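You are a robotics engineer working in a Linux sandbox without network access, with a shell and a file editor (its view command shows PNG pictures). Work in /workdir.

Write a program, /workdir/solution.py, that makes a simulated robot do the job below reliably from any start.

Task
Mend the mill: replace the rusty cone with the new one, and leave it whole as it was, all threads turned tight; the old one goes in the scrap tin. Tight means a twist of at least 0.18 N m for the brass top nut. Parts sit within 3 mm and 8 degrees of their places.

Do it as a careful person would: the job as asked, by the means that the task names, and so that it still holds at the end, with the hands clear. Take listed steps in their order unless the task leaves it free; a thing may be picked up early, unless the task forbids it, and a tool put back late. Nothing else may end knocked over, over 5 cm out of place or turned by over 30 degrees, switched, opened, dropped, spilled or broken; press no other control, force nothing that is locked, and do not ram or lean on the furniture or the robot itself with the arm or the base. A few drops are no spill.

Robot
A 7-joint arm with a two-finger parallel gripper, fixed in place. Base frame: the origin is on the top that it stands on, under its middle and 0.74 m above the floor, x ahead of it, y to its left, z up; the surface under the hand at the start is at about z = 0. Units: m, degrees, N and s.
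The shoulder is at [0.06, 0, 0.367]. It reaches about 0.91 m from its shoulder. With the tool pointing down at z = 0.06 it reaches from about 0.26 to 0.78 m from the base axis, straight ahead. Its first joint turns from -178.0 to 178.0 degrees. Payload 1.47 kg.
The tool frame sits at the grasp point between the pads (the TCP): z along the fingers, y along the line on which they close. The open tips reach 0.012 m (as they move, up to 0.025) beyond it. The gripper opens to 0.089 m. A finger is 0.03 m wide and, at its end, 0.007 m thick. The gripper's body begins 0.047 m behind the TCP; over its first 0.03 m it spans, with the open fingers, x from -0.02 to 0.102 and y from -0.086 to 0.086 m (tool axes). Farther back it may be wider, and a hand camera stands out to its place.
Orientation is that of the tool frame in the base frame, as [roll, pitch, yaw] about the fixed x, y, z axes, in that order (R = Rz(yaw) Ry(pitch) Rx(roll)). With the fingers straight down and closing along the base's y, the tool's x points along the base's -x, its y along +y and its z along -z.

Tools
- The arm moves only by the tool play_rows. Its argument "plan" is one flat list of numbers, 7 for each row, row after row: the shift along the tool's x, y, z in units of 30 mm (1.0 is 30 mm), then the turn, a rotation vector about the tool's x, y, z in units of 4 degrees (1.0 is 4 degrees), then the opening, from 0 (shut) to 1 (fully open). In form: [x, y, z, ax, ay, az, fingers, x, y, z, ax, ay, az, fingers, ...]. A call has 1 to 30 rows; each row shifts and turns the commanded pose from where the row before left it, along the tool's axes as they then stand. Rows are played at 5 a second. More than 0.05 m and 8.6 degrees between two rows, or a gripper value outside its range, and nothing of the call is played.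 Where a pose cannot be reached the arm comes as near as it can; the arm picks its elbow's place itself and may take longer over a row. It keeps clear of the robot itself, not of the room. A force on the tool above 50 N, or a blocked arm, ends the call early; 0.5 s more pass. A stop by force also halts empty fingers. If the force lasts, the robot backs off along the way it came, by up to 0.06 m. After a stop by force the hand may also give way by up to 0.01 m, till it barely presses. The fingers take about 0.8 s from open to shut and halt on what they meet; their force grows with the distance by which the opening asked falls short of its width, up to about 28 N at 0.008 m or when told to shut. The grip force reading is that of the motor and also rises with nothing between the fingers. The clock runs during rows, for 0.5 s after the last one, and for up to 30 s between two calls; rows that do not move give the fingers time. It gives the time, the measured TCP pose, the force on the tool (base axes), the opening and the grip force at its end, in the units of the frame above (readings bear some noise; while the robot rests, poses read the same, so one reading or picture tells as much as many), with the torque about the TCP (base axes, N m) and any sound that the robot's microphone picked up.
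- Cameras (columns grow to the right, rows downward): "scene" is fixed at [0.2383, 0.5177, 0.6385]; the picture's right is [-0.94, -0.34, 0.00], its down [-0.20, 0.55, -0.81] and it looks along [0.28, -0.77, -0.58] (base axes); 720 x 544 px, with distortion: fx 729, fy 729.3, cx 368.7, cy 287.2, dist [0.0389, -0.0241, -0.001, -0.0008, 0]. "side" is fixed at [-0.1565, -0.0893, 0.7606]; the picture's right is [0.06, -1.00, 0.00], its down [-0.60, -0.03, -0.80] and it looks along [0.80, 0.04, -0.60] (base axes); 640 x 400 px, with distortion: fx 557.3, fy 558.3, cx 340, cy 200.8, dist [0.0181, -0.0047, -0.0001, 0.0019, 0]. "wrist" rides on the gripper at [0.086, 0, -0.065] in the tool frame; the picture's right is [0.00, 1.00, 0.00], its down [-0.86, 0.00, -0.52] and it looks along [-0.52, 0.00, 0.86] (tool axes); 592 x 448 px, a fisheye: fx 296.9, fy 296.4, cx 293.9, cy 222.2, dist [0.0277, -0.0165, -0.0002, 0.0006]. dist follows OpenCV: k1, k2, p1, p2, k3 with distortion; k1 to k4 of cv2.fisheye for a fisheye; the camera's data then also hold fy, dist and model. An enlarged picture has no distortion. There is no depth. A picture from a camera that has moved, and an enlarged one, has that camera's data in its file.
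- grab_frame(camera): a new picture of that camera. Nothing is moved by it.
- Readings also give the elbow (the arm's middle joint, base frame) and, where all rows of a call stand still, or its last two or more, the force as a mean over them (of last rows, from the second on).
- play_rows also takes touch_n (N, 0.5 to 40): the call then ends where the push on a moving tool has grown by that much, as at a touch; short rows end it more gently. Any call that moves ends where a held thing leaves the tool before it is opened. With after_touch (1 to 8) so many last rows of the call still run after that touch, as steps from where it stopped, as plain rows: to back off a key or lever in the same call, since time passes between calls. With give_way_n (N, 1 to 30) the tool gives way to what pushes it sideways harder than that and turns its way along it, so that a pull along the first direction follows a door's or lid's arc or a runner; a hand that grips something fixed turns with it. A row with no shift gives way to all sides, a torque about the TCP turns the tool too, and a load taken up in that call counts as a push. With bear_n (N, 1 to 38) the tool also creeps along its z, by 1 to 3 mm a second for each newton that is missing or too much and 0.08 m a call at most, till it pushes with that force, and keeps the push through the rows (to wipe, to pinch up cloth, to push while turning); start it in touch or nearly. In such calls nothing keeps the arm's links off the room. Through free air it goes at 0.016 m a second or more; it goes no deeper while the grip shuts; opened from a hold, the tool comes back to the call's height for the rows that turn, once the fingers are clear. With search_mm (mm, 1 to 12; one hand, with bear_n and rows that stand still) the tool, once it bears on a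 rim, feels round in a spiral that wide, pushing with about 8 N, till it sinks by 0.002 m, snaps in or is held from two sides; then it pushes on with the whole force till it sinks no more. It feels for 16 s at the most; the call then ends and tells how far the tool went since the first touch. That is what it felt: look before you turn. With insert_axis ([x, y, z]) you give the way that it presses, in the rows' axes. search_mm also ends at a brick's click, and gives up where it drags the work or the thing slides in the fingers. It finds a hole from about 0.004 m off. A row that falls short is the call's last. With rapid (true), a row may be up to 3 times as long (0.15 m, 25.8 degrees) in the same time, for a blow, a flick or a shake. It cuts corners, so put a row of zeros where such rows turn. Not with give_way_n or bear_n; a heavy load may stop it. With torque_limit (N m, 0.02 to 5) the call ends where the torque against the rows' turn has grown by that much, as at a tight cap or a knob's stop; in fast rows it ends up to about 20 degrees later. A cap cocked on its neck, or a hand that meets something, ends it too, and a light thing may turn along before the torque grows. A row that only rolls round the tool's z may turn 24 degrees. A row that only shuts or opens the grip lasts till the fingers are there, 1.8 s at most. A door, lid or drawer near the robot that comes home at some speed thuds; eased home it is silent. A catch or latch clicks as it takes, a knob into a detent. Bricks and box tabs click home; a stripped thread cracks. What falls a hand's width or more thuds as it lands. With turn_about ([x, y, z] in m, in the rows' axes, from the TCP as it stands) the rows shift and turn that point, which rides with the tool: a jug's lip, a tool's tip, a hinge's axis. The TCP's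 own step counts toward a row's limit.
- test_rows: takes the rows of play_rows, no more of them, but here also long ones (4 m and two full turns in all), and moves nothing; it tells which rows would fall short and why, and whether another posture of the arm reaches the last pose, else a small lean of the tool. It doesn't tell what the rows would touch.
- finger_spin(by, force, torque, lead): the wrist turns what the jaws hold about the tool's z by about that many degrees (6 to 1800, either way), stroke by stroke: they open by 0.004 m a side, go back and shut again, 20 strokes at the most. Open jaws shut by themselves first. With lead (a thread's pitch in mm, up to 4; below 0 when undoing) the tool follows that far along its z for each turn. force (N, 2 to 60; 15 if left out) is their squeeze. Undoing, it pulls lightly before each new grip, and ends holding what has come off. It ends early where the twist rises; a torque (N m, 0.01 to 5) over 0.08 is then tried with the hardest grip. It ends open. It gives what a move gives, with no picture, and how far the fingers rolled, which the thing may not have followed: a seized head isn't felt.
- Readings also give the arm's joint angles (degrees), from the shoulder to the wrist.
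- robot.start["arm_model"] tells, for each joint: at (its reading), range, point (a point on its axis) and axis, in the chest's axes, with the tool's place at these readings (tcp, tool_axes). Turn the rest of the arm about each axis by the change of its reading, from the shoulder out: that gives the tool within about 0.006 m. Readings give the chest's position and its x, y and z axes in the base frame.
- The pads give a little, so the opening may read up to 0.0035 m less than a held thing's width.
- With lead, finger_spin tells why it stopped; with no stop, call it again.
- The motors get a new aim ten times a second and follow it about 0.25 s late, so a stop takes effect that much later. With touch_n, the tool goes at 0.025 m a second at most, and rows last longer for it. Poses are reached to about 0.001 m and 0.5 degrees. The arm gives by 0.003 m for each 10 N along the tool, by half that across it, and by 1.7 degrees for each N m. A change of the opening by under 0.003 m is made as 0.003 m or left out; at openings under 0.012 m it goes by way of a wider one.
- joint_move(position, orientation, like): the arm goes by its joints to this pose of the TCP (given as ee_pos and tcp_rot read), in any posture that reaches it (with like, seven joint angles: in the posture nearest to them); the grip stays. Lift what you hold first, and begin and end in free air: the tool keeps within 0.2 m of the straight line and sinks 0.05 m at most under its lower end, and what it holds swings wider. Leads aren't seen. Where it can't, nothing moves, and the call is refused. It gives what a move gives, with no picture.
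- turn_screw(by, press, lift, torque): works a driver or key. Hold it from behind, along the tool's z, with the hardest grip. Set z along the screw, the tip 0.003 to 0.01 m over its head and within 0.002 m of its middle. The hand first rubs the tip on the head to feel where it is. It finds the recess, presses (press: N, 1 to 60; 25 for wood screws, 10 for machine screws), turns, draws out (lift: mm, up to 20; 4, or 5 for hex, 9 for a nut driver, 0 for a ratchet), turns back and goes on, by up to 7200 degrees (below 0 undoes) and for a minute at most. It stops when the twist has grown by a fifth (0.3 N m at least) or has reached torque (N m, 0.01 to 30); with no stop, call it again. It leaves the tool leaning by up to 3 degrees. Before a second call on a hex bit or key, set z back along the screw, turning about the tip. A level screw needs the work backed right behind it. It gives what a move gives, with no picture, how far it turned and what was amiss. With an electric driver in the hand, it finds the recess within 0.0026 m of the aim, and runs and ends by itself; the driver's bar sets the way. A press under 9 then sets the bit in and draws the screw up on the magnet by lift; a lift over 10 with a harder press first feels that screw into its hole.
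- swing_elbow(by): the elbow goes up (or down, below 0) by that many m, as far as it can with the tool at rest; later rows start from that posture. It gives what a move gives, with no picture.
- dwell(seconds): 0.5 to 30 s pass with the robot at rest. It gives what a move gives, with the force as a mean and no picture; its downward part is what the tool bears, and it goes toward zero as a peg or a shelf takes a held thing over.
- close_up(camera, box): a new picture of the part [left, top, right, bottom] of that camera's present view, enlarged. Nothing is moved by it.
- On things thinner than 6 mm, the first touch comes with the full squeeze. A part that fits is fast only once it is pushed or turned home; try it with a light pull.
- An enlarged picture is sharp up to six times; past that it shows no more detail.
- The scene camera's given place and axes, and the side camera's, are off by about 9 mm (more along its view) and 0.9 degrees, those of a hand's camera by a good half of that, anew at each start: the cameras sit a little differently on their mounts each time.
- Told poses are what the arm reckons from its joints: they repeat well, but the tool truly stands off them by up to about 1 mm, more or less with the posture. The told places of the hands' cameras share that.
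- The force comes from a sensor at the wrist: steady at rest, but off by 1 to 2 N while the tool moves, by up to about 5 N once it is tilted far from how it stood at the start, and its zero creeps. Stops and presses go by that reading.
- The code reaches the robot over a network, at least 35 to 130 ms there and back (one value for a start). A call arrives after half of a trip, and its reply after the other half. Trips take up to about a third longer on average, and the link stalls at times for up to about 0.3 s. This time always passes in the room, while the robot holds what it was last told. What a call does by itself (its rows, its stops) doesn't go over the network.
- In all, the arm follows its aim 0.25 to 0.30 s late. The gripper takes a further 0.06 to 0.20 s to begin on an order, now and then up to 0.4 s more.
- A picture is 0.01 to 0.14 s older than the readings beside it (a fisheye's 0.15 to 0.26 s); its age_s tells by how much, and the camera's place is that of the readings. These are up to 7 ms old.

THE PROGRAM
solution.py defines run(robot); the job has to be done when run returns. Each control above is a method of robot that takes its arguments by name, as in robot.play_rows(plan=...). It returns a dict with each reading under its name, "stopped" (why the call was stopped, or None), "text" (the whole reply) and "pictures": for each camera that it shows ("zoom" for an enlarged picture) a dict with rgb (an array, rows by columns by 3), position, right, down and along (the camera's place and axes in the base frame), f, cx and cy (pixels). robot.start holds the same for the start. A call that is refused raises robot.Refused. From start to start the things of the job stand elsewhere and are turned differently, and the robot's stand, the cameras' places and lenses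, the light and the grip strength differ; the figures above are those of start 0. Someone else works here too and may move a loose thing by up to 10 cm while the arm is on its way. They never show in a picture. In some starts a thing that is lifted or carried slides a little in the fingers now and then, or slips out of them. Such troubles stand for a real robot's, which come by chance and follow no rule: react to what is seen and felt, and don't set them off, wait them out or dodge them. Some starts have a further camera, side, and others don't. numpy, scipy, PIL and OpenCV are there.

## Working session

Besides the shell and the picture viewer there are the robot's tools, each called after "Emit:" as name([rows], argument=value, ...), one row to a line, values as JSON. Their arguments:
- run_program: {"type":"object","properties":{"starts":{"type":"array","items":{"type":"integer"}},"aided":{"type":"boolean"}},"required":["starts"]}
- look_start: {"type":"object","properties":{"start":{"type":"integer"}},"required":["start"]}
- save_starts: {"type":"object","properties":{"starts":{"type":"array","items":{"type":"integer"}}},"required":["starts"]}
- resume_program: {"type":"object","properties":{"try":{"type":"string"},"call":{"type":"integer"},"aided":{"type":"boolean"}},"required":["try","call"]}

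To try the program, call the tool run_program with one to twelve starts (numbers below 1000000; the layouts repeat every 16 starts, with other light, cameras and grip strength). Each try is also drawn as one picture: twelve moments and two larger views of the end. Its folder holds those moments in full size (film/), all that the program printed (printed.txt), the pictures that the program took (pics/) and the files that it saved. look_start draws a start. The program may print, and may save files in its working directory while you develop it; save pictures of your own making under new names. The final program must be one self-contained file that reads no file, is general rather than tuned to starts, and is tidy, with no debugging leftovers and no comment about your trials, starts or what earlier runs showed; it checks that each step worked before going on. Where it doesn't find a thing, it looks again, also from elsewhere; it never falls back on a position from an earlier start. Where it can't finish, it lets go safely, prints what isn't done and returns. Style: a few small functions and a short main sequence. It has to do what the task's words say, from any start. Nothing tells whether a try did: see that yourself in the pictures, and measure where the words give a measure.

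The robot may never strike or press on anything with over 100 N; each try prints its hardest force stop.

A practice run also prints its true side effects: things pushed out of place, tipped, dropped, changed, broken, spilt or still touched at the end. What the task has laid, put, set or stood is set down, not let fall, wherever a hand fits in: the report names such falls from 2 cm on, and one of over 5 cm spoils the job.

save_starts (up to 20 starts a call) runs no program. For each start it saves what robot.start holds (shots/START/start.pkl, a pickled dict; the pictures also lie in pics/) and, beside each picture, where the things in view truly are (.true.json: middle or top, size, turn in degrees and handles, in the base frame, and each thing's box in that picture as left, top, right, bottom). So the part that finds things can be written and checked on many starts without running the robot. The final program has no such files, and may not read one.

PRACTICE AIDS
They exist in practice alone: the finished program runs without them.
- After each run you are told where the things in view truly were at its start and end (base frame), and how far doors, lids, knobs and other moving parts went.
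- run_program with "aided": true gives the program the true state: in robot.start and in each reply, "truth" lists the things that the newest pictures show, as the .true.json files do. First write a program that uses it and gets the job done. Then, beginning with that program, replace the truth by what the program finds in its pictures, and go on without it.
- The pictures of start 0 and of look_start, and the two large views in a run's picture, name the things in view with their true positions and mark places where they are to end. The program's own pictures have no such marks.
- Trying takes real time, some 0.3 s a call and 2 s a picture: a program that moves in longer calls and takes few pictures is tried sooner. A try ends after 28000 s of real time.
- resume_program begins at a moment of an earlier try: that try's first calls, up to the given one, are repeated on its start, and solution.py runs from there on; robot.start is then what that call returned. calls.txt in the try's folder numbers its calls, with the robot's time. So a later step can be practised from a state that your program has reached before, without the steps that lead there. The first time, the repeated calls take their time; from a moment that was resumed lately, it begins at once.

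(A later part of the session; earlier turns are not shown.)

```bash
cd /workdir && cat src/g_grasp.py src/h_job.py; cat tmp/foot.py; cat build.py
```

```text
# ---------------------------------------------------------------- picking up and setting down

SLACK = 0.016  # how much wider than a part the fingers open
OUTLINE = np.array([(105, 0, -47), (0, 60, -40), (0, -60, -40), (-62, 0, -80), (0, 0, -150), (0, 0, -230)]) * MM


def hand_boxes(opening):
    """Fingers, links, body and camera, each as (x from, x to, |y| from, |y| to, z up to) in the tool's axes."""
    h = opening / 2 / MM
    return MM * np.array([(-15, 15, h, h + 8, 24.5), (-15, 15, h, h + 16, 4), (-15, 15, h, h + 28, -10), (-15, 15, h, h + 42, -40),
                          (-38, 38, 0, 53, -47), (-62, 0, 0, 25, -80), (0, 105, 0, 18, -47)])


def hand_depth(R, opening):
    """How far the hand reaches below the tool's point."""
    boxes = hand_boxes(opening)
    return -(R[2, 0] * boxes[:, :2] + R[2, 2] * boxes[:, 4:]).min()


def clearance(points, hand, opening):
    """How near the hand comes to the points on its way in along the fingers."""
    x, y, z = placed(points, inverse(hand)).T[:, :, None]
    x0, x1, y0, y1, z1 = hand_boxes(opening).T
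    gaps = np.maximum([np.maximum(x0 - x, x - x1), np.maximum(y0 - abs(y), abs(y) - y1), z - z1], 0)
    return np.sqrt((gaps ** 2).sum(0).min(initial=1))


def obstacles(bench, part, p):
    """Points on the other things near p."""
    poses = [(thing, thing.pose) for thing in bench.loose()] + [(thing, seat_of(bench, thing)) for thing in bench.stack]
    points = np.vstack([placed(thing.shape.points, pose) for thing, pose in poses if thing is not part])
    return points[apart(points, p) < 0.3]


def seat_of(bench, part):
    return chain(bench.mill.pose, Pose(part.seat * Z, turn(Z, bench.crank_turn)))


def ease(bench, hand, opening, points):
    """How well the hand fits at this pose, in mm of clearance or the like; None where it doesn't."""
    if twist(hand.p, yaw_of(hand)) > 135 or (gap := clearance(points, hand, opening)) < MM:
        return None
    outline = placed(OUTLINE, hand)
    crowding = np.maximum(0.04 - room_at(bench, outline), 0) @ (outline[:, 2] < 0.14)
    return (min(gap, 0.02) - crowding / 4) / MM


def lean_in(in_hand):
    """By how much a held part's axis leans toward the camera."""
    return np.degrees(np.arctan2(in_hand.R[0, 2], -in_hand.R[2, 2]))


def on_mill(part):
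    return part.middle[2] > 0.07


def grasp_ways(bench, part):
    """The (yaw, lean, offset across the pads, depth in the fingers) worth trying."""
    R, crank = part.pose.R, part is bench.crank
    if tilt(part.pose) < 15 and (part in bench.stack or not on_mill(part)):
        return product(heading(R[:, 0]) + np.arange(0, 360, 180 if crank else 15), [0], [0], [12 if part.shape is CONE else 20])
    anyhow = on_mill(part) or abs(R[2, 2]) > 0.97
    yaws = heading(R[:, 2]) + np.arange(0, 360, 15 if anyhow else 180)
    return product(yaws, range(-20, 26, 9 if anyhow else 5), range(-10, 11, 5), range(12, 21, 2))


def plan_grasp(bench, part):
    """The best (tool pose, point gripped, width) to take the part by, as nearly along its axis as can be."""
    pose, options = part.pose, []
    points, own = obstacles(bench, part, pose.p), placed(part.shape.points, pose)
    floor = TIN_FLOOR * within(bench.tin, part.middle, 0.045)
    for (rank, (point, width)), (yaw, lean, side, depth) in product(enumerate(part.grips), grasp_ways(bench, part)):
        point, width, R = np.array(point) * MM, width * MM, down(yaw, lean)
        hand = about(np.array([side, 0, depth]) * MM, R, placed(point, pose))
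        if hand.p[2] - hand_depth(R, width + SLACK) > floor + 1.5 * MM:
            left = lean_in(chain(inverse(hand), pose))
            cost = abs(lean) / 5 if part is bench.old else max(left, -3 * left) / 2
            cost += depth + abs(side) + 50 * rank + twist(hand.p, yaw) / 40 + 100 * (R[:, 1] @ pose.R[:, 2]) ** 2
            options.append((cost - 15 * (part is bench.crank and R[:, 0] @ pose.R[:, 0] > 0.9), hand, point, width))
    best, choice = -np.inf, None
    for cost, hand, point, width in sorted(options, key=lambda option: option[0]):
        if 20 - cost > best and clearance(own, hand, width + 3 * MM) > 0:
            worth = ease(bench, hand, width + SLACK, points)
            if worth is not None and worth - cost > best:
                best, choice = worth - cost, (hand, point, width)
    if choice is None:
        raise Trouble(f"the fingers cannot get at the {part.name}")
    return choice


def reach_for(bench, part):
    """Bring the open fingers round the part; gives the point that they will grip, and its width."""
    def short_of(hand):
        return Pose(hand.p - 0.05 * hand.R[:, 2], hand.R)

    def hand_for():
        plan[:] = plan_grasp(bench, part)
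        arm.opening = plan[2] + SLACK
        return short_of(plan[0])
    arm, plan = bench.arm, []
    if not on_mill(part):
        locate(bench, part, lambda: Pose(at(part.middle, TRAVEL), down(yaw_of(hand_for()))))
        locate(bench, part, hand_for)
    arm.go(hand_for())
    if arm.move(plan[0], touch_n=6):
        arm.move(short_of(plan[0]))
        part.pose = None
        raise Trouble(f"the fingers met something on their way to the {part.name}")
    return plan[1:]


def take_hold(bench, part, point):
    """Note how the gripped part sits in the hand, and lift it clear."""
    arm = bench.arm
    in_hand = chain(inverse(arm.pose), part.pose)
    bench.held, bench.pinch, bench.in_hand = part, point, Pose(in_hand.p - placed(point, in_hand)[1] * Y, in_hand.R)
    lift = SHAFT_TIP + 0.005 - part.pose.p[2] if part in bench.stack else 0.03
    if part in bench.stack:
        bench.stack.remove(part)
    if arm.shift(-lift * arm.aim.R[:, 2], touch_n=15):
        raise Trouble(f"the {part.name} does not come free")


def pick_up(bench, part):
    if bench.held is not part:
        point, width = reach_for(bench, part)
        bench.arm.grip(0)
        if not bench.arm.gripping or abs(bench.arm.reply["grip_width"] - width) > 0.008:
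            let_go(bench, width + SLACK)
            part.pose = None
            raise Trouble(f"the fingers did not get the {part.name}")
        take_hold(bench, part, point)


def see_held(bench):
    """Measure how far the held part has slid down or turned between the pads; gives whether that was clear."""
    arm, part = bench.arm, bench.held
    if not arm.gripping:
        raise Trouble(f"the {part.name} is no longer in the fingers")
    hand = arm.pose
    guess = chain(hand, bench.in_hand)
    view, pinch = arm.look(placed(part.shape.middle, guess), part.shape.radius + 0.012), placed(bench.pinch, guess)
    guesses = [about(bench.pinch, turn(hand.R[:, 1], swing) @ guess.R @ turn(Z, yaw), pinch - slide * MM * Z) for slide, swing, yaw
               in product(range(-2, 13), range(-12, 13, 4), (-4, 0, 4) if part is bench.crank else (0,))]
    pose = max(guesses, key=lambda pose: likeness(part.shape, pose, view))
    pose = fit(part.shape, pose, [view], [0, 0, 0.003, 0, 0.1, 0.1], pivot=Pose(bench.pinch, hand.R))
    if clear := likeness(part.shape, pose, view) > 0.3:
        bench.in_hand = chain(inverse(hand), pose)
    return clear


def free_places(bench):
    """The best few places on the bare table to put a part, near the mill but not too near."""
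    places = MAP[::4, ::4].reshape(-1, 3)
    room = np.minimum(room_at(bench, places), 0.1)
    for thing in bench.loose():
        room = np.minimum(room, apart(places, thing.middle) - min(thing.shape.radius, 0.09))
    worth = room - 0.1 * apart(places, bench.mill.pose.p) - np.maximum(abs(apart(places, 0 * Z) - 0.51) - 0.13, 0)
    return places[np.argsort(-worth)[:40:3]]


def plan_set_down(bench, places, erect):
    """The tool's pose for setting the held part on the handiest of the places, upright if asked for."""
    arm, part, options = bench.arm, bench.held, []
    opening = arm.reply["grip_width"] + SLACK
    lean = np.clip(-lean_in(bench.in_hand), -60, 20) * erect
    for (rank, place), by in product(enumerate(places), (70, 90, 110, 250, 270, 290)):
        R = down(heading(place) + by, lean)
        body = placed(part.shape.points, chain(Pose(0 * Z, R), bench.in_hand))
        hand = Pose(place - at(body.mean(0), min(body[:, 2].min(), -hand_depth(R, opening))), R)
        worth = ease(bench, Pose(hand.p + 2 * MM * Z, R), opening, obstacles(bench, part, place))
        if worth is not None:
            options.append((worth - rank / 2 - abs(wrap(yaw_of(hand) - yaw_of(arm.aim))) / 60, hand))
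    if not options:
        raise Trouble(f"there is no room to put down the {part.name}")
    return max(options, key=lambda option: option[0])[1]


def set_down(bench, places, erect=True):
    """Lower the held part till it touches, let go, and see where it is."""
    arm, part = bench.arm, bench.held
    arm.travel(Pose(at(places[0], TRAVEL), down(yaw_of(plan_set_down(bench, places, erect)))))
    drop = 0.03 if see_held(bench) else 0.08
    hand = plan_set_down(bench, places, erect)
    arm.travel(Pose(hand.p + drop * Z, hand.R))
    if not arm.shift(-(drop + 0.015) * Z, touch_n=3):
        raise Trouble(f"the {part.name} did not come down on anything")
    pose = chain(arm.pose, bench.in_hand)
    upright = Pose(at(pose.p, places[0][2]), turn(Z, heading(pose.R[:, 0])))
    part.pose = upright if tilt(pose) < 30 else None if erect else pose
    let_go(bench, arm.reply["grip_width"] + SLACK)
    locate(bench, part, lambda: Pose(at(part.middle, TRAVEL), down(yaw_of(hand))))


def let_go(bench, opening):
    bench.held = None
    bench.arm.grip(opening)
    bench.arm.shift(-0.05 * bench.arm.aim.R[:, 2])


# ---------------------------------------------------------------- the job

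PITCH = 1.25  # of the nut's thread, in mm
TIGHT = 0.27  # N m


def get_ready(bench):
    """Find the things, learn the camera and map the table."""
    if not bench.frames:
        p = bench.arm.pose.p
        way = heading(p)
        bench.arm.call("joint_move", position=at(0.5 * unit(at(p, 0)), max(p[2], 0.38)).tolist(),
                       orientation=[180, 0, wrap(way + 240)], like=[way, -10, 0, 120, 0, 70, 120])
    survey(bench)
    if bench.room is None:
        calibrate(bench)
        bench.room = map_table(bench)


def find_on_shaft(bench, part):
    see_mill(bench)
    part.pose = see_on_shaft(bench, part)
    if not part.pose:
        bench.stack.remove(part)
        raise Trouble(f"the {part.name} is not on the shaft")


def unscrew(bench):
    arm, nut = bench.arm, bench.nut
    point, _ = reach_for(bench, nut)
    hand, rise = arm.aim, 0
    for _ in range(6):
        arm.call("finger_spin", by=-900, force=30, lead=-PITCH)
        rise = min(rise - arm.reply["fingers rolled"] / 360 * PITCH * MM, SHAFT_TIP - 0.002 - nut.pose.p[2])
        if arm.gripping:
            arm.opening = 0
            nut.pose = Pose(nut.pose.p + (arm.pose.p[2] - hand.p[2]) * Z, nut.pose.R)
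            return take_hold(bench, nut, point)
        arm.move(Pose(hand.p + rise * Z, down(yaw_of(arm.pose))))
    raise Trouble("the top nut does not come off")


def take_off(bench, part):
    """Take the part from the shaft, or from where it has fallen on the mill; gives whether it is in the hand."""
    if part in bench.stack:
        find_on_shaft(bench, part)
        unscrew(bench) if part is bench.nut else pick_up(bench, part)
    elif on_mill(part):
        pick_up(bench, part)
    return bench.held is part


def put_aside(bench, part):
    if take_off(bench, part):
        set_down(bench, free_places(bench))


def scrap(bench, part):
    """Put the part in the tin."""
    tin = bench.tin
    if not take_off(bench, part):
        pick_up(bench, part)
    locate(bench, tin, lambda: Pose(at(tin.pose.p, TRAVEL), down(heading(tin.pose.p) + 110)))
    set_down(bench, [at(tin.pose.p, TIN_FLOOR)], erect=False)
    if not scrapped(bench):
        raise Trouble(f"the {part.name} is not in the tin")


def scrapped(bench):
    return bench.old in bench.loose() and within(bench.tin, bench.old.middle, 0.038)


def over_shaft(bench, part, height):
    """The tool's pose that holds the part upright over the shaft, a crank turned as it was."""
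    goal = Pose(at(bench.mill.pose.p, height), seat_of(bench, part).R)
    if part is not bench.crank:
        goal = Pose(goal.p, turn(Z, heading(goal.p) + 150 - yaw_of(chain(goal, inverse(bench.in_hand)))) @ goal.R)
    return chain(goal, inverse(bench.in_hand))


def fetch(bench, part):
    """Have the part in the hand so that it can go on the shaft; one that lies is stood up first."""
    for _ in range(4):
        pick_up(bench, part)
        hand = over_shaft(bench, part, SHAFT_TIP)
        if tilt(part.pose) < 15 and tilt(hand) > 165 and not bench.pinch[0] and twist(hand.p, yaw_of(hand)) < 140:
            return
        set_down(bench, free_places(bench))
    raise Trouble(f"the {part.name} could not be stood up")


def lower_on_shaft(bench, part, rest):
    """Lower the held part over the shaft till it is at the height given; gives whether it got there."""
    arm = bench.arm
    see_mill(bench, yaw_of(over_shaft(bench, part, SHAFT_TIP)))
    arm.travel(over_shaft(bench, part, SHAFT_TIP + 0.025))
    if not see_held(bench):
        return False
    arm.settle(over_shaft(bench, part, SHAFT_TIP + 0.005))
    for _ in range(3):
        arm.shift((rest - 0.004 - chain(arm.pose, bench.in_hand).p[2]) * Z, touch_n=6)
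        if chain(arm.pose, bench.in_hand).p[2] < rest + 1.5 * MM:
            return True
        arm.move(rest=5, bear_n=8, search_mm=3)
        see_held(bench)
    return False


def put_on(bench, part):
    """Put the part on the shaft, and see that it sits there. The nut stays between the fingers."""
    if part in bench.stack:
        return
    fetch(bench, part)
    if not lower_on_shaft(bench, part, SHAFT_TIP - 0.0025 if part is bench.nut else part.seat):
        set_down(bench, free_places(bench))
        raise Trouble(f"the {part.name} did not go on the shaft")
    bench.stack.append(part)
    if part is not bench.nut:
        let_go(bench, bench.arm.reply["grip_width"] + SLACK)
        check_seat(bench, part)


def tighten(bench):
    arm, nut = bench.arm, bench.nut
    if bench.held is not nut:
        find_on_shaft(bench, nut)
        reach_for(bench, nut)
    bench.held = None
    for _ in range(4):
        if stopped := arm.call("finger_spin", by=900, force=30, lead=PITCH, torque=TIGHT):
            break
    let_go(bench, 0.026 + SLACK)
    check_seat(bench, nut)
    if "torque asked for" not in stopped:
        raise Trouble("the top nut did not get tight")


def check_seat(bench, part):
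    """A part that isn't down on its seat is taken off again."""
    find_on_shaft(bench, part)
    if part.pose.p[2] > part.seat + 3.5 * MM:
        put_aside(bench, part)
        raise Trouble(f"the {part.name} did not go down on its seat")


def mend(bench):
    get_ready(bench)
    if not scrapped(bench):
        put_aside(bench, bench.nut)
        put_aside(bench, bench.crank)
        scrap(bench, bench.old)
    for part in bench.new, bench.crank, bench.nut:
        put_on(bench, part)
    tighten(bench)
    see_on_shaft(bench, bench.crank)


def back_off(bench):
    """After a trouble: see whether the part is still held, and go up."""
    arm = bench.arm
    arm.call("dwell", seconds=2)
    if bench.held and not arm.gripping:
        bench.held.pose, bench.held = None, None
    arm.move(Pose(at(arm.aim.p, max(arm.aim.p[2], TRAVEL)), arm.aim.R))


def run(robot):
    bench = Bench(robot)
    for attempt in range(5):
        try:
            if attempt:
                back_off(bench)
            mend(bench)
            return
        except (Trouble, robot.Refused) as trouble:
            print("Trouble:", trouble)


# ================================================================ DEV HARNESS (not part of the final program)
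import pickle, time, traceback
np.set_printoptions(precision=1, suppress=True, linewidth=200)
_F = open('trace.txt', 'w'); _LOG = []; _TRUTH = {}; _N = [0, 0.0]
_NAMES = {'mill': 'pimento mill', 'crank': 'mill crank', 'top nut': 'brass top nut'}
def _t(*a): print(*a, file=_F, flush=True)
def _true(name):
    t = _TRUTH.get(_NAMES.get(name, name))
    return t and f"true {np.array(t['centre'])*1000} y{t['yaw']} t{t['tilt']}"
def _d(thing, pose):
    if pose is None: return 'None'
    return f"{placed(thing.shape.middle, pose)*1000} y{heading(pose.R[:,0]):.1f} t{tilt(pose):.1f}"
class _Robot:
    def __init__(s, robot): s._r = robot; s.start = robot.start; s.Refused = robot.Refused; s.last = robot.start
    def __getattr__(s, name):
        def f(**kw):
            _N[0] += 1
            try: r = getattr(s._r, name)(**kw)
            except s.Refused as e:
                _t(_N[0], name, 'REFUSED', e); raise
            for t in r.get('truth', []):
                if 'centre' in t: _TRUTH[t['name']] = t
            if 'ee_pos' in r:
                s.last = r; R = Rotation.from_euler('xyz', r['tcp_rot'], degrees=True).as_matrix()
                _t(_N[0], f"{r['clock']:.0f}s", name[:6], *[f'{k}={v}' for k, v in kw.items() if k not in ('plan', 'position', 'orientation', 'like')], np.array(r['ee_pos'])*1000,
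                   f"y{heading(R[:,1])-90:.0f} l{-np.degrees(np.arcsin(R[2,0])):.0f}", 'F', np.array(r['contact_force']), 'w%.1f' % (r['grip_width']*1000), 'j', np.array(r['joint angles']).round().astype(int), r.get('fingers rolled', ''), (r['stopped'] or '').replace('; the commanded pose is now the measured one', ''))
            else:
                R = Rotation.from_euler('xyz', s.last['tcp_rot'], degrees=True).as_matrix()
                pic = dict(list(r['pictures'].values())[0]); pic['rgb'] = cv2.imencode('.jpg', pic['rgb'], [1, 97])[1]
                _LOG.append(dict(tag=str(_N[0]), pic=pic, p=np.array(s.last['ee_pos']), R=R, truth=r.get('truth', [])))
                _t(_N[0], 'pic', len(_LOG) - 1, name)
            return r
        return f
def _wrap(name, show):
    g = globals()[name]
    def f(*a, **k):
        r = g(*a, **k); _t('   ', name, show(r, *a, **k)); return r
    globals()[name] = f
def _step(name):
    g = globals()[name]
    def f(b, *a, **k):
        _t('==', name, *[x.name for x in a if isinstance(x, Thing)]); _STATES[_N[0]] = _state(b); return g(b, *a, **k)
    globals()[name] = f
_STATES = {}
def _state(b):
    return dict(mount=b.arm.mount.copy(), poses={t.name: t.pose and tuple(t.pose) for t in b.things}, stack=[t.name for t in b.stack], held=b.held and b.held.name,
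                in_hand=b.in_hand and tuple(b.in_hand), pinch=b.pinch, crank_turn=b.crank_turn, opening=b.arm.opening)
def _err(th, pose):
    t = _TRUTH.get(_NAMES.get(th.name, th.name))
    if not t or pose is None: return ''
    return f"err {(placed(th.shape.middle, pose) - t['centre'])*1000} y{t['yaw']:.0f} t{t['tilt']}"
_LK = [0]
_lk = likeness
def likeness(*a):
    _LK[0] = _lk(*a); return _LK[0]
_wrap('recognised', lambda r, th, pose, vs, *a: f"{th.name} {r} like {np.mean([_lk(th.shape, pose, v) for v in vs]):.2f} tint {(np.median([tints(v, placed((th.mark[:3] + th.mark[3] * fan(16)) * MM, pose)[None]) for v in vs], axis=(0,1,2))*100).round().astype(int)} {_d(th, pose)} {_err(th, pose)}")
_wrap('see_on_shaft', lambda r, b, th, **k: f"{th.name} like {_LK[0]:.2f} dz{r and round((r.p[2]-th.seat)*1000,1)} {_d(th, r)} {_err(th, r)}")
_wrap('see_held', lambda r, b: f"{b.held.name} {r} like {_LK[0]:.2f} {b.in_hand.p*1000} lean {lean_in(b.in_hand):.1f} {_err(b.held, chain(b.arm.pose, b.in_hand))}")
_wrap('calibrate', lambda r, b: f"{b.arm.mount*1000} crank {b.crank_turn:.1f}")
for _n in 'put_aside scrap put_on tighten back_off set_down fetch rummage'.split(): _step(_n)
_run = run
def run(robot):
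    _B = []
    init = Bench.__init__
    def keep(s, r):
        init(s, r); _B.append(s)
        if 'RESUME' in globals(): RESUME(s)
    Bench.__init__ = keep
    Trouble.__init__ = lambda s, m: (_t('!! TROUBLE', m), Exception.__init__(s, m))[1]
    t0 = time.process_time()
    try: _run(_Robot(robot))
    except Exception: _t(traceback.format_exc()); print(traceback.format_exc()[-600:])
    finally:
        _t('cpu', time.process_time() - t0)
        pickle.dump(dict(log=_LOG, states=_STATES, room=_B[0].room, mount=_B[0].arm.mount), open('log.pkl', 'wb'))
import glob,sys
s=''.join(open(f).read() for f in sorted(glob.glob('/workdir/src/[a-z]_*.py')))
for f in sys.argv[1:]: s+=open(f).read()
open('/workdir/solution.py','w').write(s); compile(s,'s','exec'); print(len(s.splitlines()),'lines')
```

```bash
cd /workdir && ls runs | tail -20; tail -30 runs/013_start1/trace.txt | cut -c1-220; echo; grep -nE '!!|==|see_|recognised|left the' runs/013_start0/trace.txt | cut -c1-200 | sed -n 1,140p
```

```text
002_start0
003_start0
004_start0
005_start0
006_start0
007_start4
008_start4
009_start4
010_start0
010_start1
010_start2
010_start3
011_start4
012_start3
012_start4
013_start0
013_start1
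013_start2
013_start3
    recognised scrap tin False like 0.19 tint [ 6 12] [535.7 -78.5  11. ] y0.1 t0.0 
30 33s play_r [ 248.8 -432.3  359.8] y-0 l0 F [ 0.   0.2 -0.1] w89.0 j [-42  -1 -24 112   0  68 114]  
31 pic 24 grab_frame
32 pic 25 close_up
    recognised mill True like 0.67 tint [9 7] [ 295.1 -660.6   86.1] y48.0 t0.0 err [-5.9 -0.6  5.1] y-132 t0
33 pic 26 close_up
    recognised scrap tin True like 0.64 tint [ 8 11] [ 126.1 -531.3   11. ] y-4.6 t0.0 err [-5.9  0.7 -0. ] y-95 t0
34 38s play_r [ 291.6 -649.5  330. ] y-6 l0 F [ 0.2 -0.1  0. ] w89.0 j [-65  59 -22  28  19  94 111]  
!! TROUBLE the arm did not get where it was sent
== back_off
35 40s dwell seconds=2 [ 291.5 -649.7  330.8] y-6 l0 F [ 0.1 -0.2 -0.2] w89.0 j [-65  59 -22  28  19  94 111]  
36 42s play_r [ 291.5 -649.7  330.8] y-6 l0 F [ 0.  -0.1 -0.2] w89.0 j [-65  59 -22  28  19  94 111]  
37 43s play_r [ 291.5 -649.2  329.4] y-6 l0 F [0.  0.  0.1] w89.0 j [-66  62 -21  21  19  98 112]  
!! TROUBLE the arm did not get where it was sent
== back_off
38 45s dwell seconds=2 [ 291.6 -649.1  329.8] y-6 l0 F [0.  0.  0.1] w89.0 j [-66  62 -21  21  19  98 112]  
39 46s play_r [ 291.6 -649.1  329.8] y-6 l0 F [ 0.  -0.1  0. ] w89.0 j [-66  62 -21  21  19  98 112]  
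40 48s play_r [ 291.8 -649.3  329.7] y-6 l0 F [-0.1 -0.2  0.1] w89.0 j [-66  60 -18  25  16  96 112]  
!! TROUBLE the arm did not get where it was sent
== back_off
41 50s dwell seconds=2 [ 291.7 -649.3  329.6] y-6 l0 F [ 0.  -0.2 -0.1] w89.0 j [-66  60 -18  25  16  96 112]  
42 51s play_r [ 291.7 -649.3  329.6] y-6 l0 F [ 0.1 -0.1  0. ] w89.0 j [-66  60 -18  25  16  96 112]  
43 53s play_r [ 293.1 -650.7  328.7] y-5 l-0 F [-0.1  0.4  0.3] w89.0 j [-68  59  -7  27   6  94 114]  
!! TROUBLE the arm did not get where it was sent
== back_off
44 56s dwell seconds=2 [ 292.9 -650.8  329. ] y-5 l-0 F [-0.1  0.   0. ] w89.0 j [-68  59  -7  27   6  94 114]  
45 56s play_r [ 292.9 -650.8  329. ] y-5 l-0 F [-0.1  0.   0.1] w89.0 j [-68  59  -7  27   6  94 114]  
46 58s play_r [ 292.8 -650.8  329. ] y-6 l0 F [ 0.  -0.1  0. ] w89.0 j [-69  60  -7  26   6  94 114]  
!! TROUBLE the arm did not get where it was sent
cpu 9.634199744

6:    recognised mill True like 0.48 tint [13  8] [552.8 -11.4  86.1] y-0.2 t0.0 err [ 1.8 -3.4  5.1] y-97 t0
8:    recognised scrap tin False like 0.31 tint [-40  24] [252.9 253.8  11. ] y44.8 t0.0 err [-148.1  407.8   -0. ] y-44 t0
10:    recognised new cone False like 0.17 tint [0 0] [403.8  55.8  26. ] y4.0 t0.0 err [-104.2  284.8    0. ] y-17 t0
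12:    recognised new cone False like 0.15 tint [4 9] [752.9  99.2  26. ] y4.0 t0.0 err [244.9 328.2  -0. ] y-17 t0
14:    recognised new cone False like 0.21 tint [26 25] [478.7 -39.6  26. ] y-8.0 t0.0 err [-29.3 189.4  -0. ] y-17 t0
16:    recognised new cone False like 0.30 tint [5 9] [733.6  15.4  26. ] y-0.0 t0.0 err [225.6 244.4   0. ] y-17 t0
18:    recognised new cone False like 0.25 tint [12 73] [311.7  56.1  26. ] y-4.0 t0.0 err [-196.3  285.1    0. ] y-17 t0
22:    recognised scrap tin True like 0.52 tint [3 7] [ 397.7 -151.5   11. ] y45.5 t0.0 err [-3.3  2.5  0. ] y-44 t0
24:    recognised new cone True like 0.63 tint [29 34] [ 504.  -231.3   26. ] y4.0 t0.0 err [-4.  -2.3  0. ] y-17 t0
35:    recognised mill True like 0.76 tint [7 6] [550.9  -8.   86.1] y-6.6 t0.0 err [-0.1 -0.   5.1] y-97 t0
36:    recognised mill True like 0.79 tint [7 8] [550.9  -8.   86.1] y-6.6 t0.0 err [-0.1 -0.   5.1] y-97 t0
37:    recognised mill True like 0.87 tint [7 6] [550.9  -8.   86.1] y-6.6 t0.0 err [-0.1 -0.   5.1] y-97 t0
39:    see_on_shaft crank like 0.62 dz0.3 [547.2 -40.8 155.1] y-96.4 t0.3 err [0.2 0.2 0.1] y-97 t0
41:== put_aside top nut
44:    recognised mill True like 0.80 tint [8 7] [550.7  -8.   86.1] y-6.6 t0.0 err [-0.3 -0.   5.1] y-97 t0
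46:    see_on_shaft top nut like 0.71 dz0.1 [550.8  -8.  161.7] y0.0 t0.0 err [-0.2 -0.   0.7] y-97 t0
58:== set_down
62:    see_held top nut True like 0.67 [ 0.5  0.  27.6] lean -4.4 err [-0.   0.4  0.5] y117 t0
70:    recognised top nut True like 0.82 tint [24 78] [ 397.7 -339.7   10.6] y5.1 t0.0 err [ 0.7  0.3 -0.4] y117 t0
71:== put_aside crank
74:    recognised mill True like 0.70 tint [5 6] [550.8  -8.   80.5] y-6.7 t0.0 err [-0.2  0.  -0.5] y-97 t0
76:    see_on_shaft crank like 0.71 dz1.1 [547.4 -41.6 152. ] y-96.4 t7.1 err [ 0.4  0.4 -0. ] y-96 t7
82:== set_down
85:    see_held crank True like 0.70 [ 0.1  0.2 25.8] lean 6.1 err [ 0.2  0.4 -0.4] y-126 t6
93:    recognised crank True like 0.86 tint [64  9] [ 605.1 -178.    17. ] y-126.5 t0.0 err [ 0.1  0.  -0. ] y-126 t0
94:== scrap rusty cone
97:    recognised mill True like 0.79 tint [6 6] [550.9  -7.7  80.5] y-6.7 t0.0 err [-0.1  0.3 -0.5] y-96 t0
99:    see_on_shaft rusty cone like 0.71 dz1.1 [550.8  -7.8 113.1] y-0.0 t0.0 err [0.8 0.2 1.1] y-96 t0
107:    recognised scrap tin True like 0.66 tint [2 6] [ 401.1 -154.3   11. ] y46.2 t0.0 err [ 0.1 -0.3  0. ] y-44 t0
110:    recognised scrap tin True like 0.64 tint [2 6] [ 401.  -154.4   11. ] y46.1 t0.0 err [-0.  -0.4  0. ] y-44 t0
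111:== set_down
114:    see_held rusty cone True like 0.54 [-0.1 -0.1 51.9] lean 0.5 err [-0.1 -0.4  1.2] y129 t0
122:    recognised rusty cone True like 0.86 tint [47 31] [ 401.3 -153.2   30. ] y-134.6 t0.0 err [0.3 0.8 0. ] y125 t0
123:== put_on new cone
124:== fetch new cone
127:    recognised new cone True like 0.63 tint [13 12] [ 508.1 -229.1   26. ] y8.0 t0.0 err [ 0.1 -0.1  0. ] y-17 t0
130:    recognised new cone True like 0.56 tint [10  9] [ 507.9 -229.2   26. ] y0.0 t0.0 err [-0.1 -0.2  0. ] y-17 t0
133:    recognised new cone True like 0.79 tint [28 29] [ 507.8 -228.8   26. ] y-8.0 t0.0 err [-0.2  0.2  0. ] y-17 t0
140:    recognised mill True like 0.86 tint [2 3] [551.3  -7.7  80.5] y-6.7 t0.0 err [ 0.3  0.3 -0.5] y-96 t0
144:    see_held new cone True like 0.71 [ 0.7 -0.1 51.9] lean -0.5 err [-0.9  0.2  0.3] y36 t0
151:    recognised mill True like 0.76 tint [3 5] [550.9  -7.8  80.5] y-6.5 t0.0 err [-0.1  0.2 -0.5] y-96 t0
153:    see_on_shaft new cone like 0.62 dz0.1 [551.   -7.6 112.1] y-0.0 t0.0 err [-1.   0.4  0.1] y39 t0
154:== put_on crank
155:== fetch crank
158:    recognised crank True like 0.85 tint [64 10] [ 605.  -178.2   17. ] y-126.4 t0.0 err [ 0.  -0.2 -0. ] y-126 t0
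162:    recognised crank True like 0.88 tint [74 11] [ 604.8 -178.    17. ] y-126.6 t0.0 err [-0.2 -0.   0. ] y-126 t0
169:    recognised mill True like 0.44 tint [4 7] [551.3  -8.   80.5] y-6.6 t0.0 err [ 0.3 -0.  -0.5] y-96 t0
173:    see_held crank True like 0.67 [ 0.1 -0.  26.2] lean -0.1 err [-0.7  0.5  0.6] y-95 t0
180:    recognised mill True like 0.68 tint [3 5] [550.5  -7.8  80.5] y-6.6 t0.0 err [-0.5  0.2 -0.5] y-96 t0
182:    see_on_shaft crank like 0.52 dz11.1 [551.  -40.7 165.8] y-89.5 t1.1 err [ 4.   1.3 13.8] y-96 t7
183:== put_aside crank
186:    recognised mill True like 0.70 tint [3 5] [550.6  -7.6  80.5] y-6.6 t0.0 err [-0.4  0.4 -0.5] y-96 t0
188:    see_on_shaft crank like 0.75 dz0.6 [547.5 -41.3 152.1] y-95.8 t6.1 err [0.5 0.7 0.1] y-96 t7
194:== set_down
197:    see_held crank True like 0.72 [-0.3  0.2 25.7] lean 6.7 err [-0.4  0.7  0.6] y-108 t7
205:    recognised crank True like 0.85 tint [59  8] [ 620.9 -193.9   17. ] y-108.0 t0.0 err [-0.1  0.1  0. ] y-108 t0
206:!! TROUBLE the crank did not go down on its seat
207:== back_off
210:== put_on new cone
211:== put_on crank
212:== fetch crank
215:    recognised crank True like 0.84 tint [58  8] [ 620.9 -193.9   17. ] y-107.9 t0.0 err [-0.1  0.1  0. ] y-108 t0
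219:    recognised crank True like 0.86 tint [76 11] [ 620.8 -193.7   17. ] y-108.0 t0.0 err [-0.2  0.3  0. ] y-108 t0
226:    recognised mill False like 0.29 tint [4 8] [555.2  -7.5  80.5] y-8.1 t0.0 err [ 4.2  0.5 -0.5] y-96 t0
232:    recognised mill False like 0.12 tint [38  6] [462.8  -9.4  80.5] y55.8 t0.0 err [-88.2  -1.4  -0.5] y-96 t0
234:    recognised mill False like 0.38 tint [4 7] [555.3  -7.7  80.5] y83.6 t0.0 err [ 4.3  0.3 -0.5] y-96 t0
236:    recognised mill False like 0.29 tint [-43  28] [291.  249.9  80.5] y45.6 t0.0 err [-260.   257.9   -0.5] y-96 t0
242:    recognised mill False like 0.24 tint [-39  27] [293.6 238.7  80.5] y44.9 t0.0 err [-257.4  246.7   -0.5] y-96 t0
244:    recognised mill False like 0.21 tint [78 13] [449.5 269.4  80.5] y80.0 t0.0 err [-101.5  277.4   -0.5] y-96 t0
248:    recognised mill True like 0.77 tint [2 4] [551.7  -6.8  80.5] y83.3 t0.0 err [ 0.7  1.2 -0.5] y-96 t0
251:    recognised mill True like 0.37 tint [4 7] [555.1  -8.4  80.5] y83.2 t0.0 err [ 4.1 -0.4 -0.5] y-96 t0
254:    recognised mill False like 0.26 tint [4 7] [557.1 -10.   80.5] y86.8 t0.0 err [ 6.1 -2.  -0.5] y-96 t0
260:    recognised mill False like 0.22 tint [4 7] [558.2  -8.3  80.5] y83.5 t0.0 err [ 7.2 -0.3 -0.5] y-96 t0
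262:    recognised mill False like 0.19 tint [83 14] [482.8  11.8  80.5] y-8.4 t0.0 err [-68.2  19.8  -0.5] y-96 t0
264:    recognised mill False like 0.17 tint [24 29] [416.1 -44.9  80.5] y57.6 t0.0 err [-134.9  -36.9   -0.5] y-96 t0
266:    recognised mill False like 0.23 tint [-41  27] [284.9 242.7  80.5] y44.9 t0.0 err [-266.1  250.7   -0.5] y-96 t0
268:    recognised mill False like 0.11 tint [3 7] [763.5   3.9  80.5] y43.4 t0.0 err [212.5  11.9  -0.5] y-96 t0
272:    recognised mill False like 0.13 tint [76 13] [511.  -15.9  80.5] y70.7 t0.0 err [-40.   -7.9  -0.5] y-96 t0
276:    recognised mill True like 0.81 tint [3 4] [551.5  -7.4  80.5] y83.2 t0.0 err [ 0.5  0.6 -0.5] y-96 t0
279:    recognised mill False like 0.26 tint [4 7] [555.2  -5.8  80.5] y87.7 t0.0 err [ 4.2  2.2 -0.5] y-96 t0
283:    recognised mill False like 0.18 tint [85 16] [475.4 -26.9  80.5] y47.3 t0.0 err [-75.6 -18.9  -0.5] y-96 t0
287:    recognised mill False like 0.14 tint [79 12] [482.6  13.4  80.5] y84.2 t0.0 err [-68.4  21.4  -0.5] y-96 t0
289:    recognised mill False like 0.12 tint [4 7] [559.8  -9.4  80.5] y58.6 t0.0 err [ 8.8 -1.4 -0.5] y-96 t0
291:    recognised mill False like 0.26 tint [-42  27] [287.3 244.1  80.5] y42.3 t0.0 err [-263.7  252.1   -0.5] y-96 t0
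293:    recognised mill False like 0.14 tint [3 6] [758.8   2.7  80.5] y42.4 t0.0 err [207.8  10.7  -0.5] y-96 t0
297:    recognised mill False like 0.16 tint [76 13] [503.7 -10.5  80.5] y43.3 t0.0 err [-47.3  -2.5  -0.5] y-96 t0
301:    recognised mill False like 0.24 tint [68 13] [444.1 243.2  80.5] y71.7 t0.0 err [-106.9  251.2   -0.5] y-96 t0
303:    recognised mill False like 0.22 tint [69 13] [442.4 242.9  80.5] y73.8 t0.0 err [-108.6  250.9   -0.5] y-96 t0
305:    recognised mill False like 0.27 tint [-39  28] [296.8 239.3  80.5] y43.5 t0.0 err [-254.2  247.3   -0.5] y-96 t0
307:    recognised mill False like 0.21 tint [-39  28] [298.3 241.3  80.5] y45.0 t0.0 err [-252.7  249.3   -0.5] y-96 t0
309:    recognised mill False like 0.11 tint [ 6 11] [646.3 349.   80.5] y64.5 t0.0 err [ 95.3 357.   -0.5] y-96 t0
313:    recognised mill True like 0.76 tint [3 5] [551.8  -6.9  80.5] y83.3 t0.0 err [ 0.8  1.1 -0.5] y-96 t0
316:    recognised mill True like 0.34 tint [4 8] [555.5 -10.5  80.5] y87.0 t0.0 err [ 4.5 -2.5 -0.5] y-96 t0
319:    recognised mill True like 0.46 tint [4 7] [550.9  -8.   80.5] y83.8 t0.0 err [-0.1  0.  -0.5] y-96 t0
320:!! TROUBLE the mill does not stay put
321:== back_off
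324:== put_on new cone
325:== put_on crank
326:== fetch crank
329:    recognised mill True like 0.52 tint [3 4] [550.8  -7.4  80.5] y83.5 t0.0 err [-0.2  0.6 -0.5] y-96 t0
333:    see_held crank True like 0.50 [-1.7 -0.  27.5] lean 14.0 err [-0.8  0.5  2.2] y-6 t19
341:    recognised mill True like 0.57 tint [3 6] [550.6  -7.8  80.5] y83.4 t0.0 err [-0.4  0.2 -0.5] y-96 t0
343:    see_on_shaft crank like 0.64 dz0.6 [584.4 -11.3 151.5] y-6.1 t6.9 err [-0.6  0.7 -0.5] y-6 t7
344:== put_on top nut
345:== fetch top nut
348:    recognised top nut True like 0.79 tint [23 80] [ 395.6 -339.    10.6] y5.1 t0.0 err [-1.4  1.  -0.4] y117 t0
351:    recognised top nut True like 0.75 tint [23 76] [ 397.  -338.9   10.6] y13.1 t0.0 err [-0.   1.1 -0.4] y117 t0
358:    recognised mill True like 0.75 tint [3 5] [551.   -7.6  80.5] y83.5 t0.0 err [ 0.   0.4 -0.5] y-96 t0
362:    see_held top nut True like 0.74 [ 0.3  0.  26.9] lean -1.8 err [-0.5  0.2  0. ] y133 t0
365:== tighten
373:    recognised mill True like 0.63 tint [4 7] [551.1  -7.4  86.1] y83.4 t0.0 err [0.1 0.6 5.1] y-96 t0
375:    see_on_shaft top nut like 0.67 dz0.4 [551.1  -7.4 162. ] y-0.0 t0.0 err [0.1 0.6 1. ] y120 t0
377:    see_on_shaft crank like 0.47 dz0.1 [583.5 -10.9 155.9] y-6.0 t1.6 err [0.5 0.1 0.9] y-6 t0
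```

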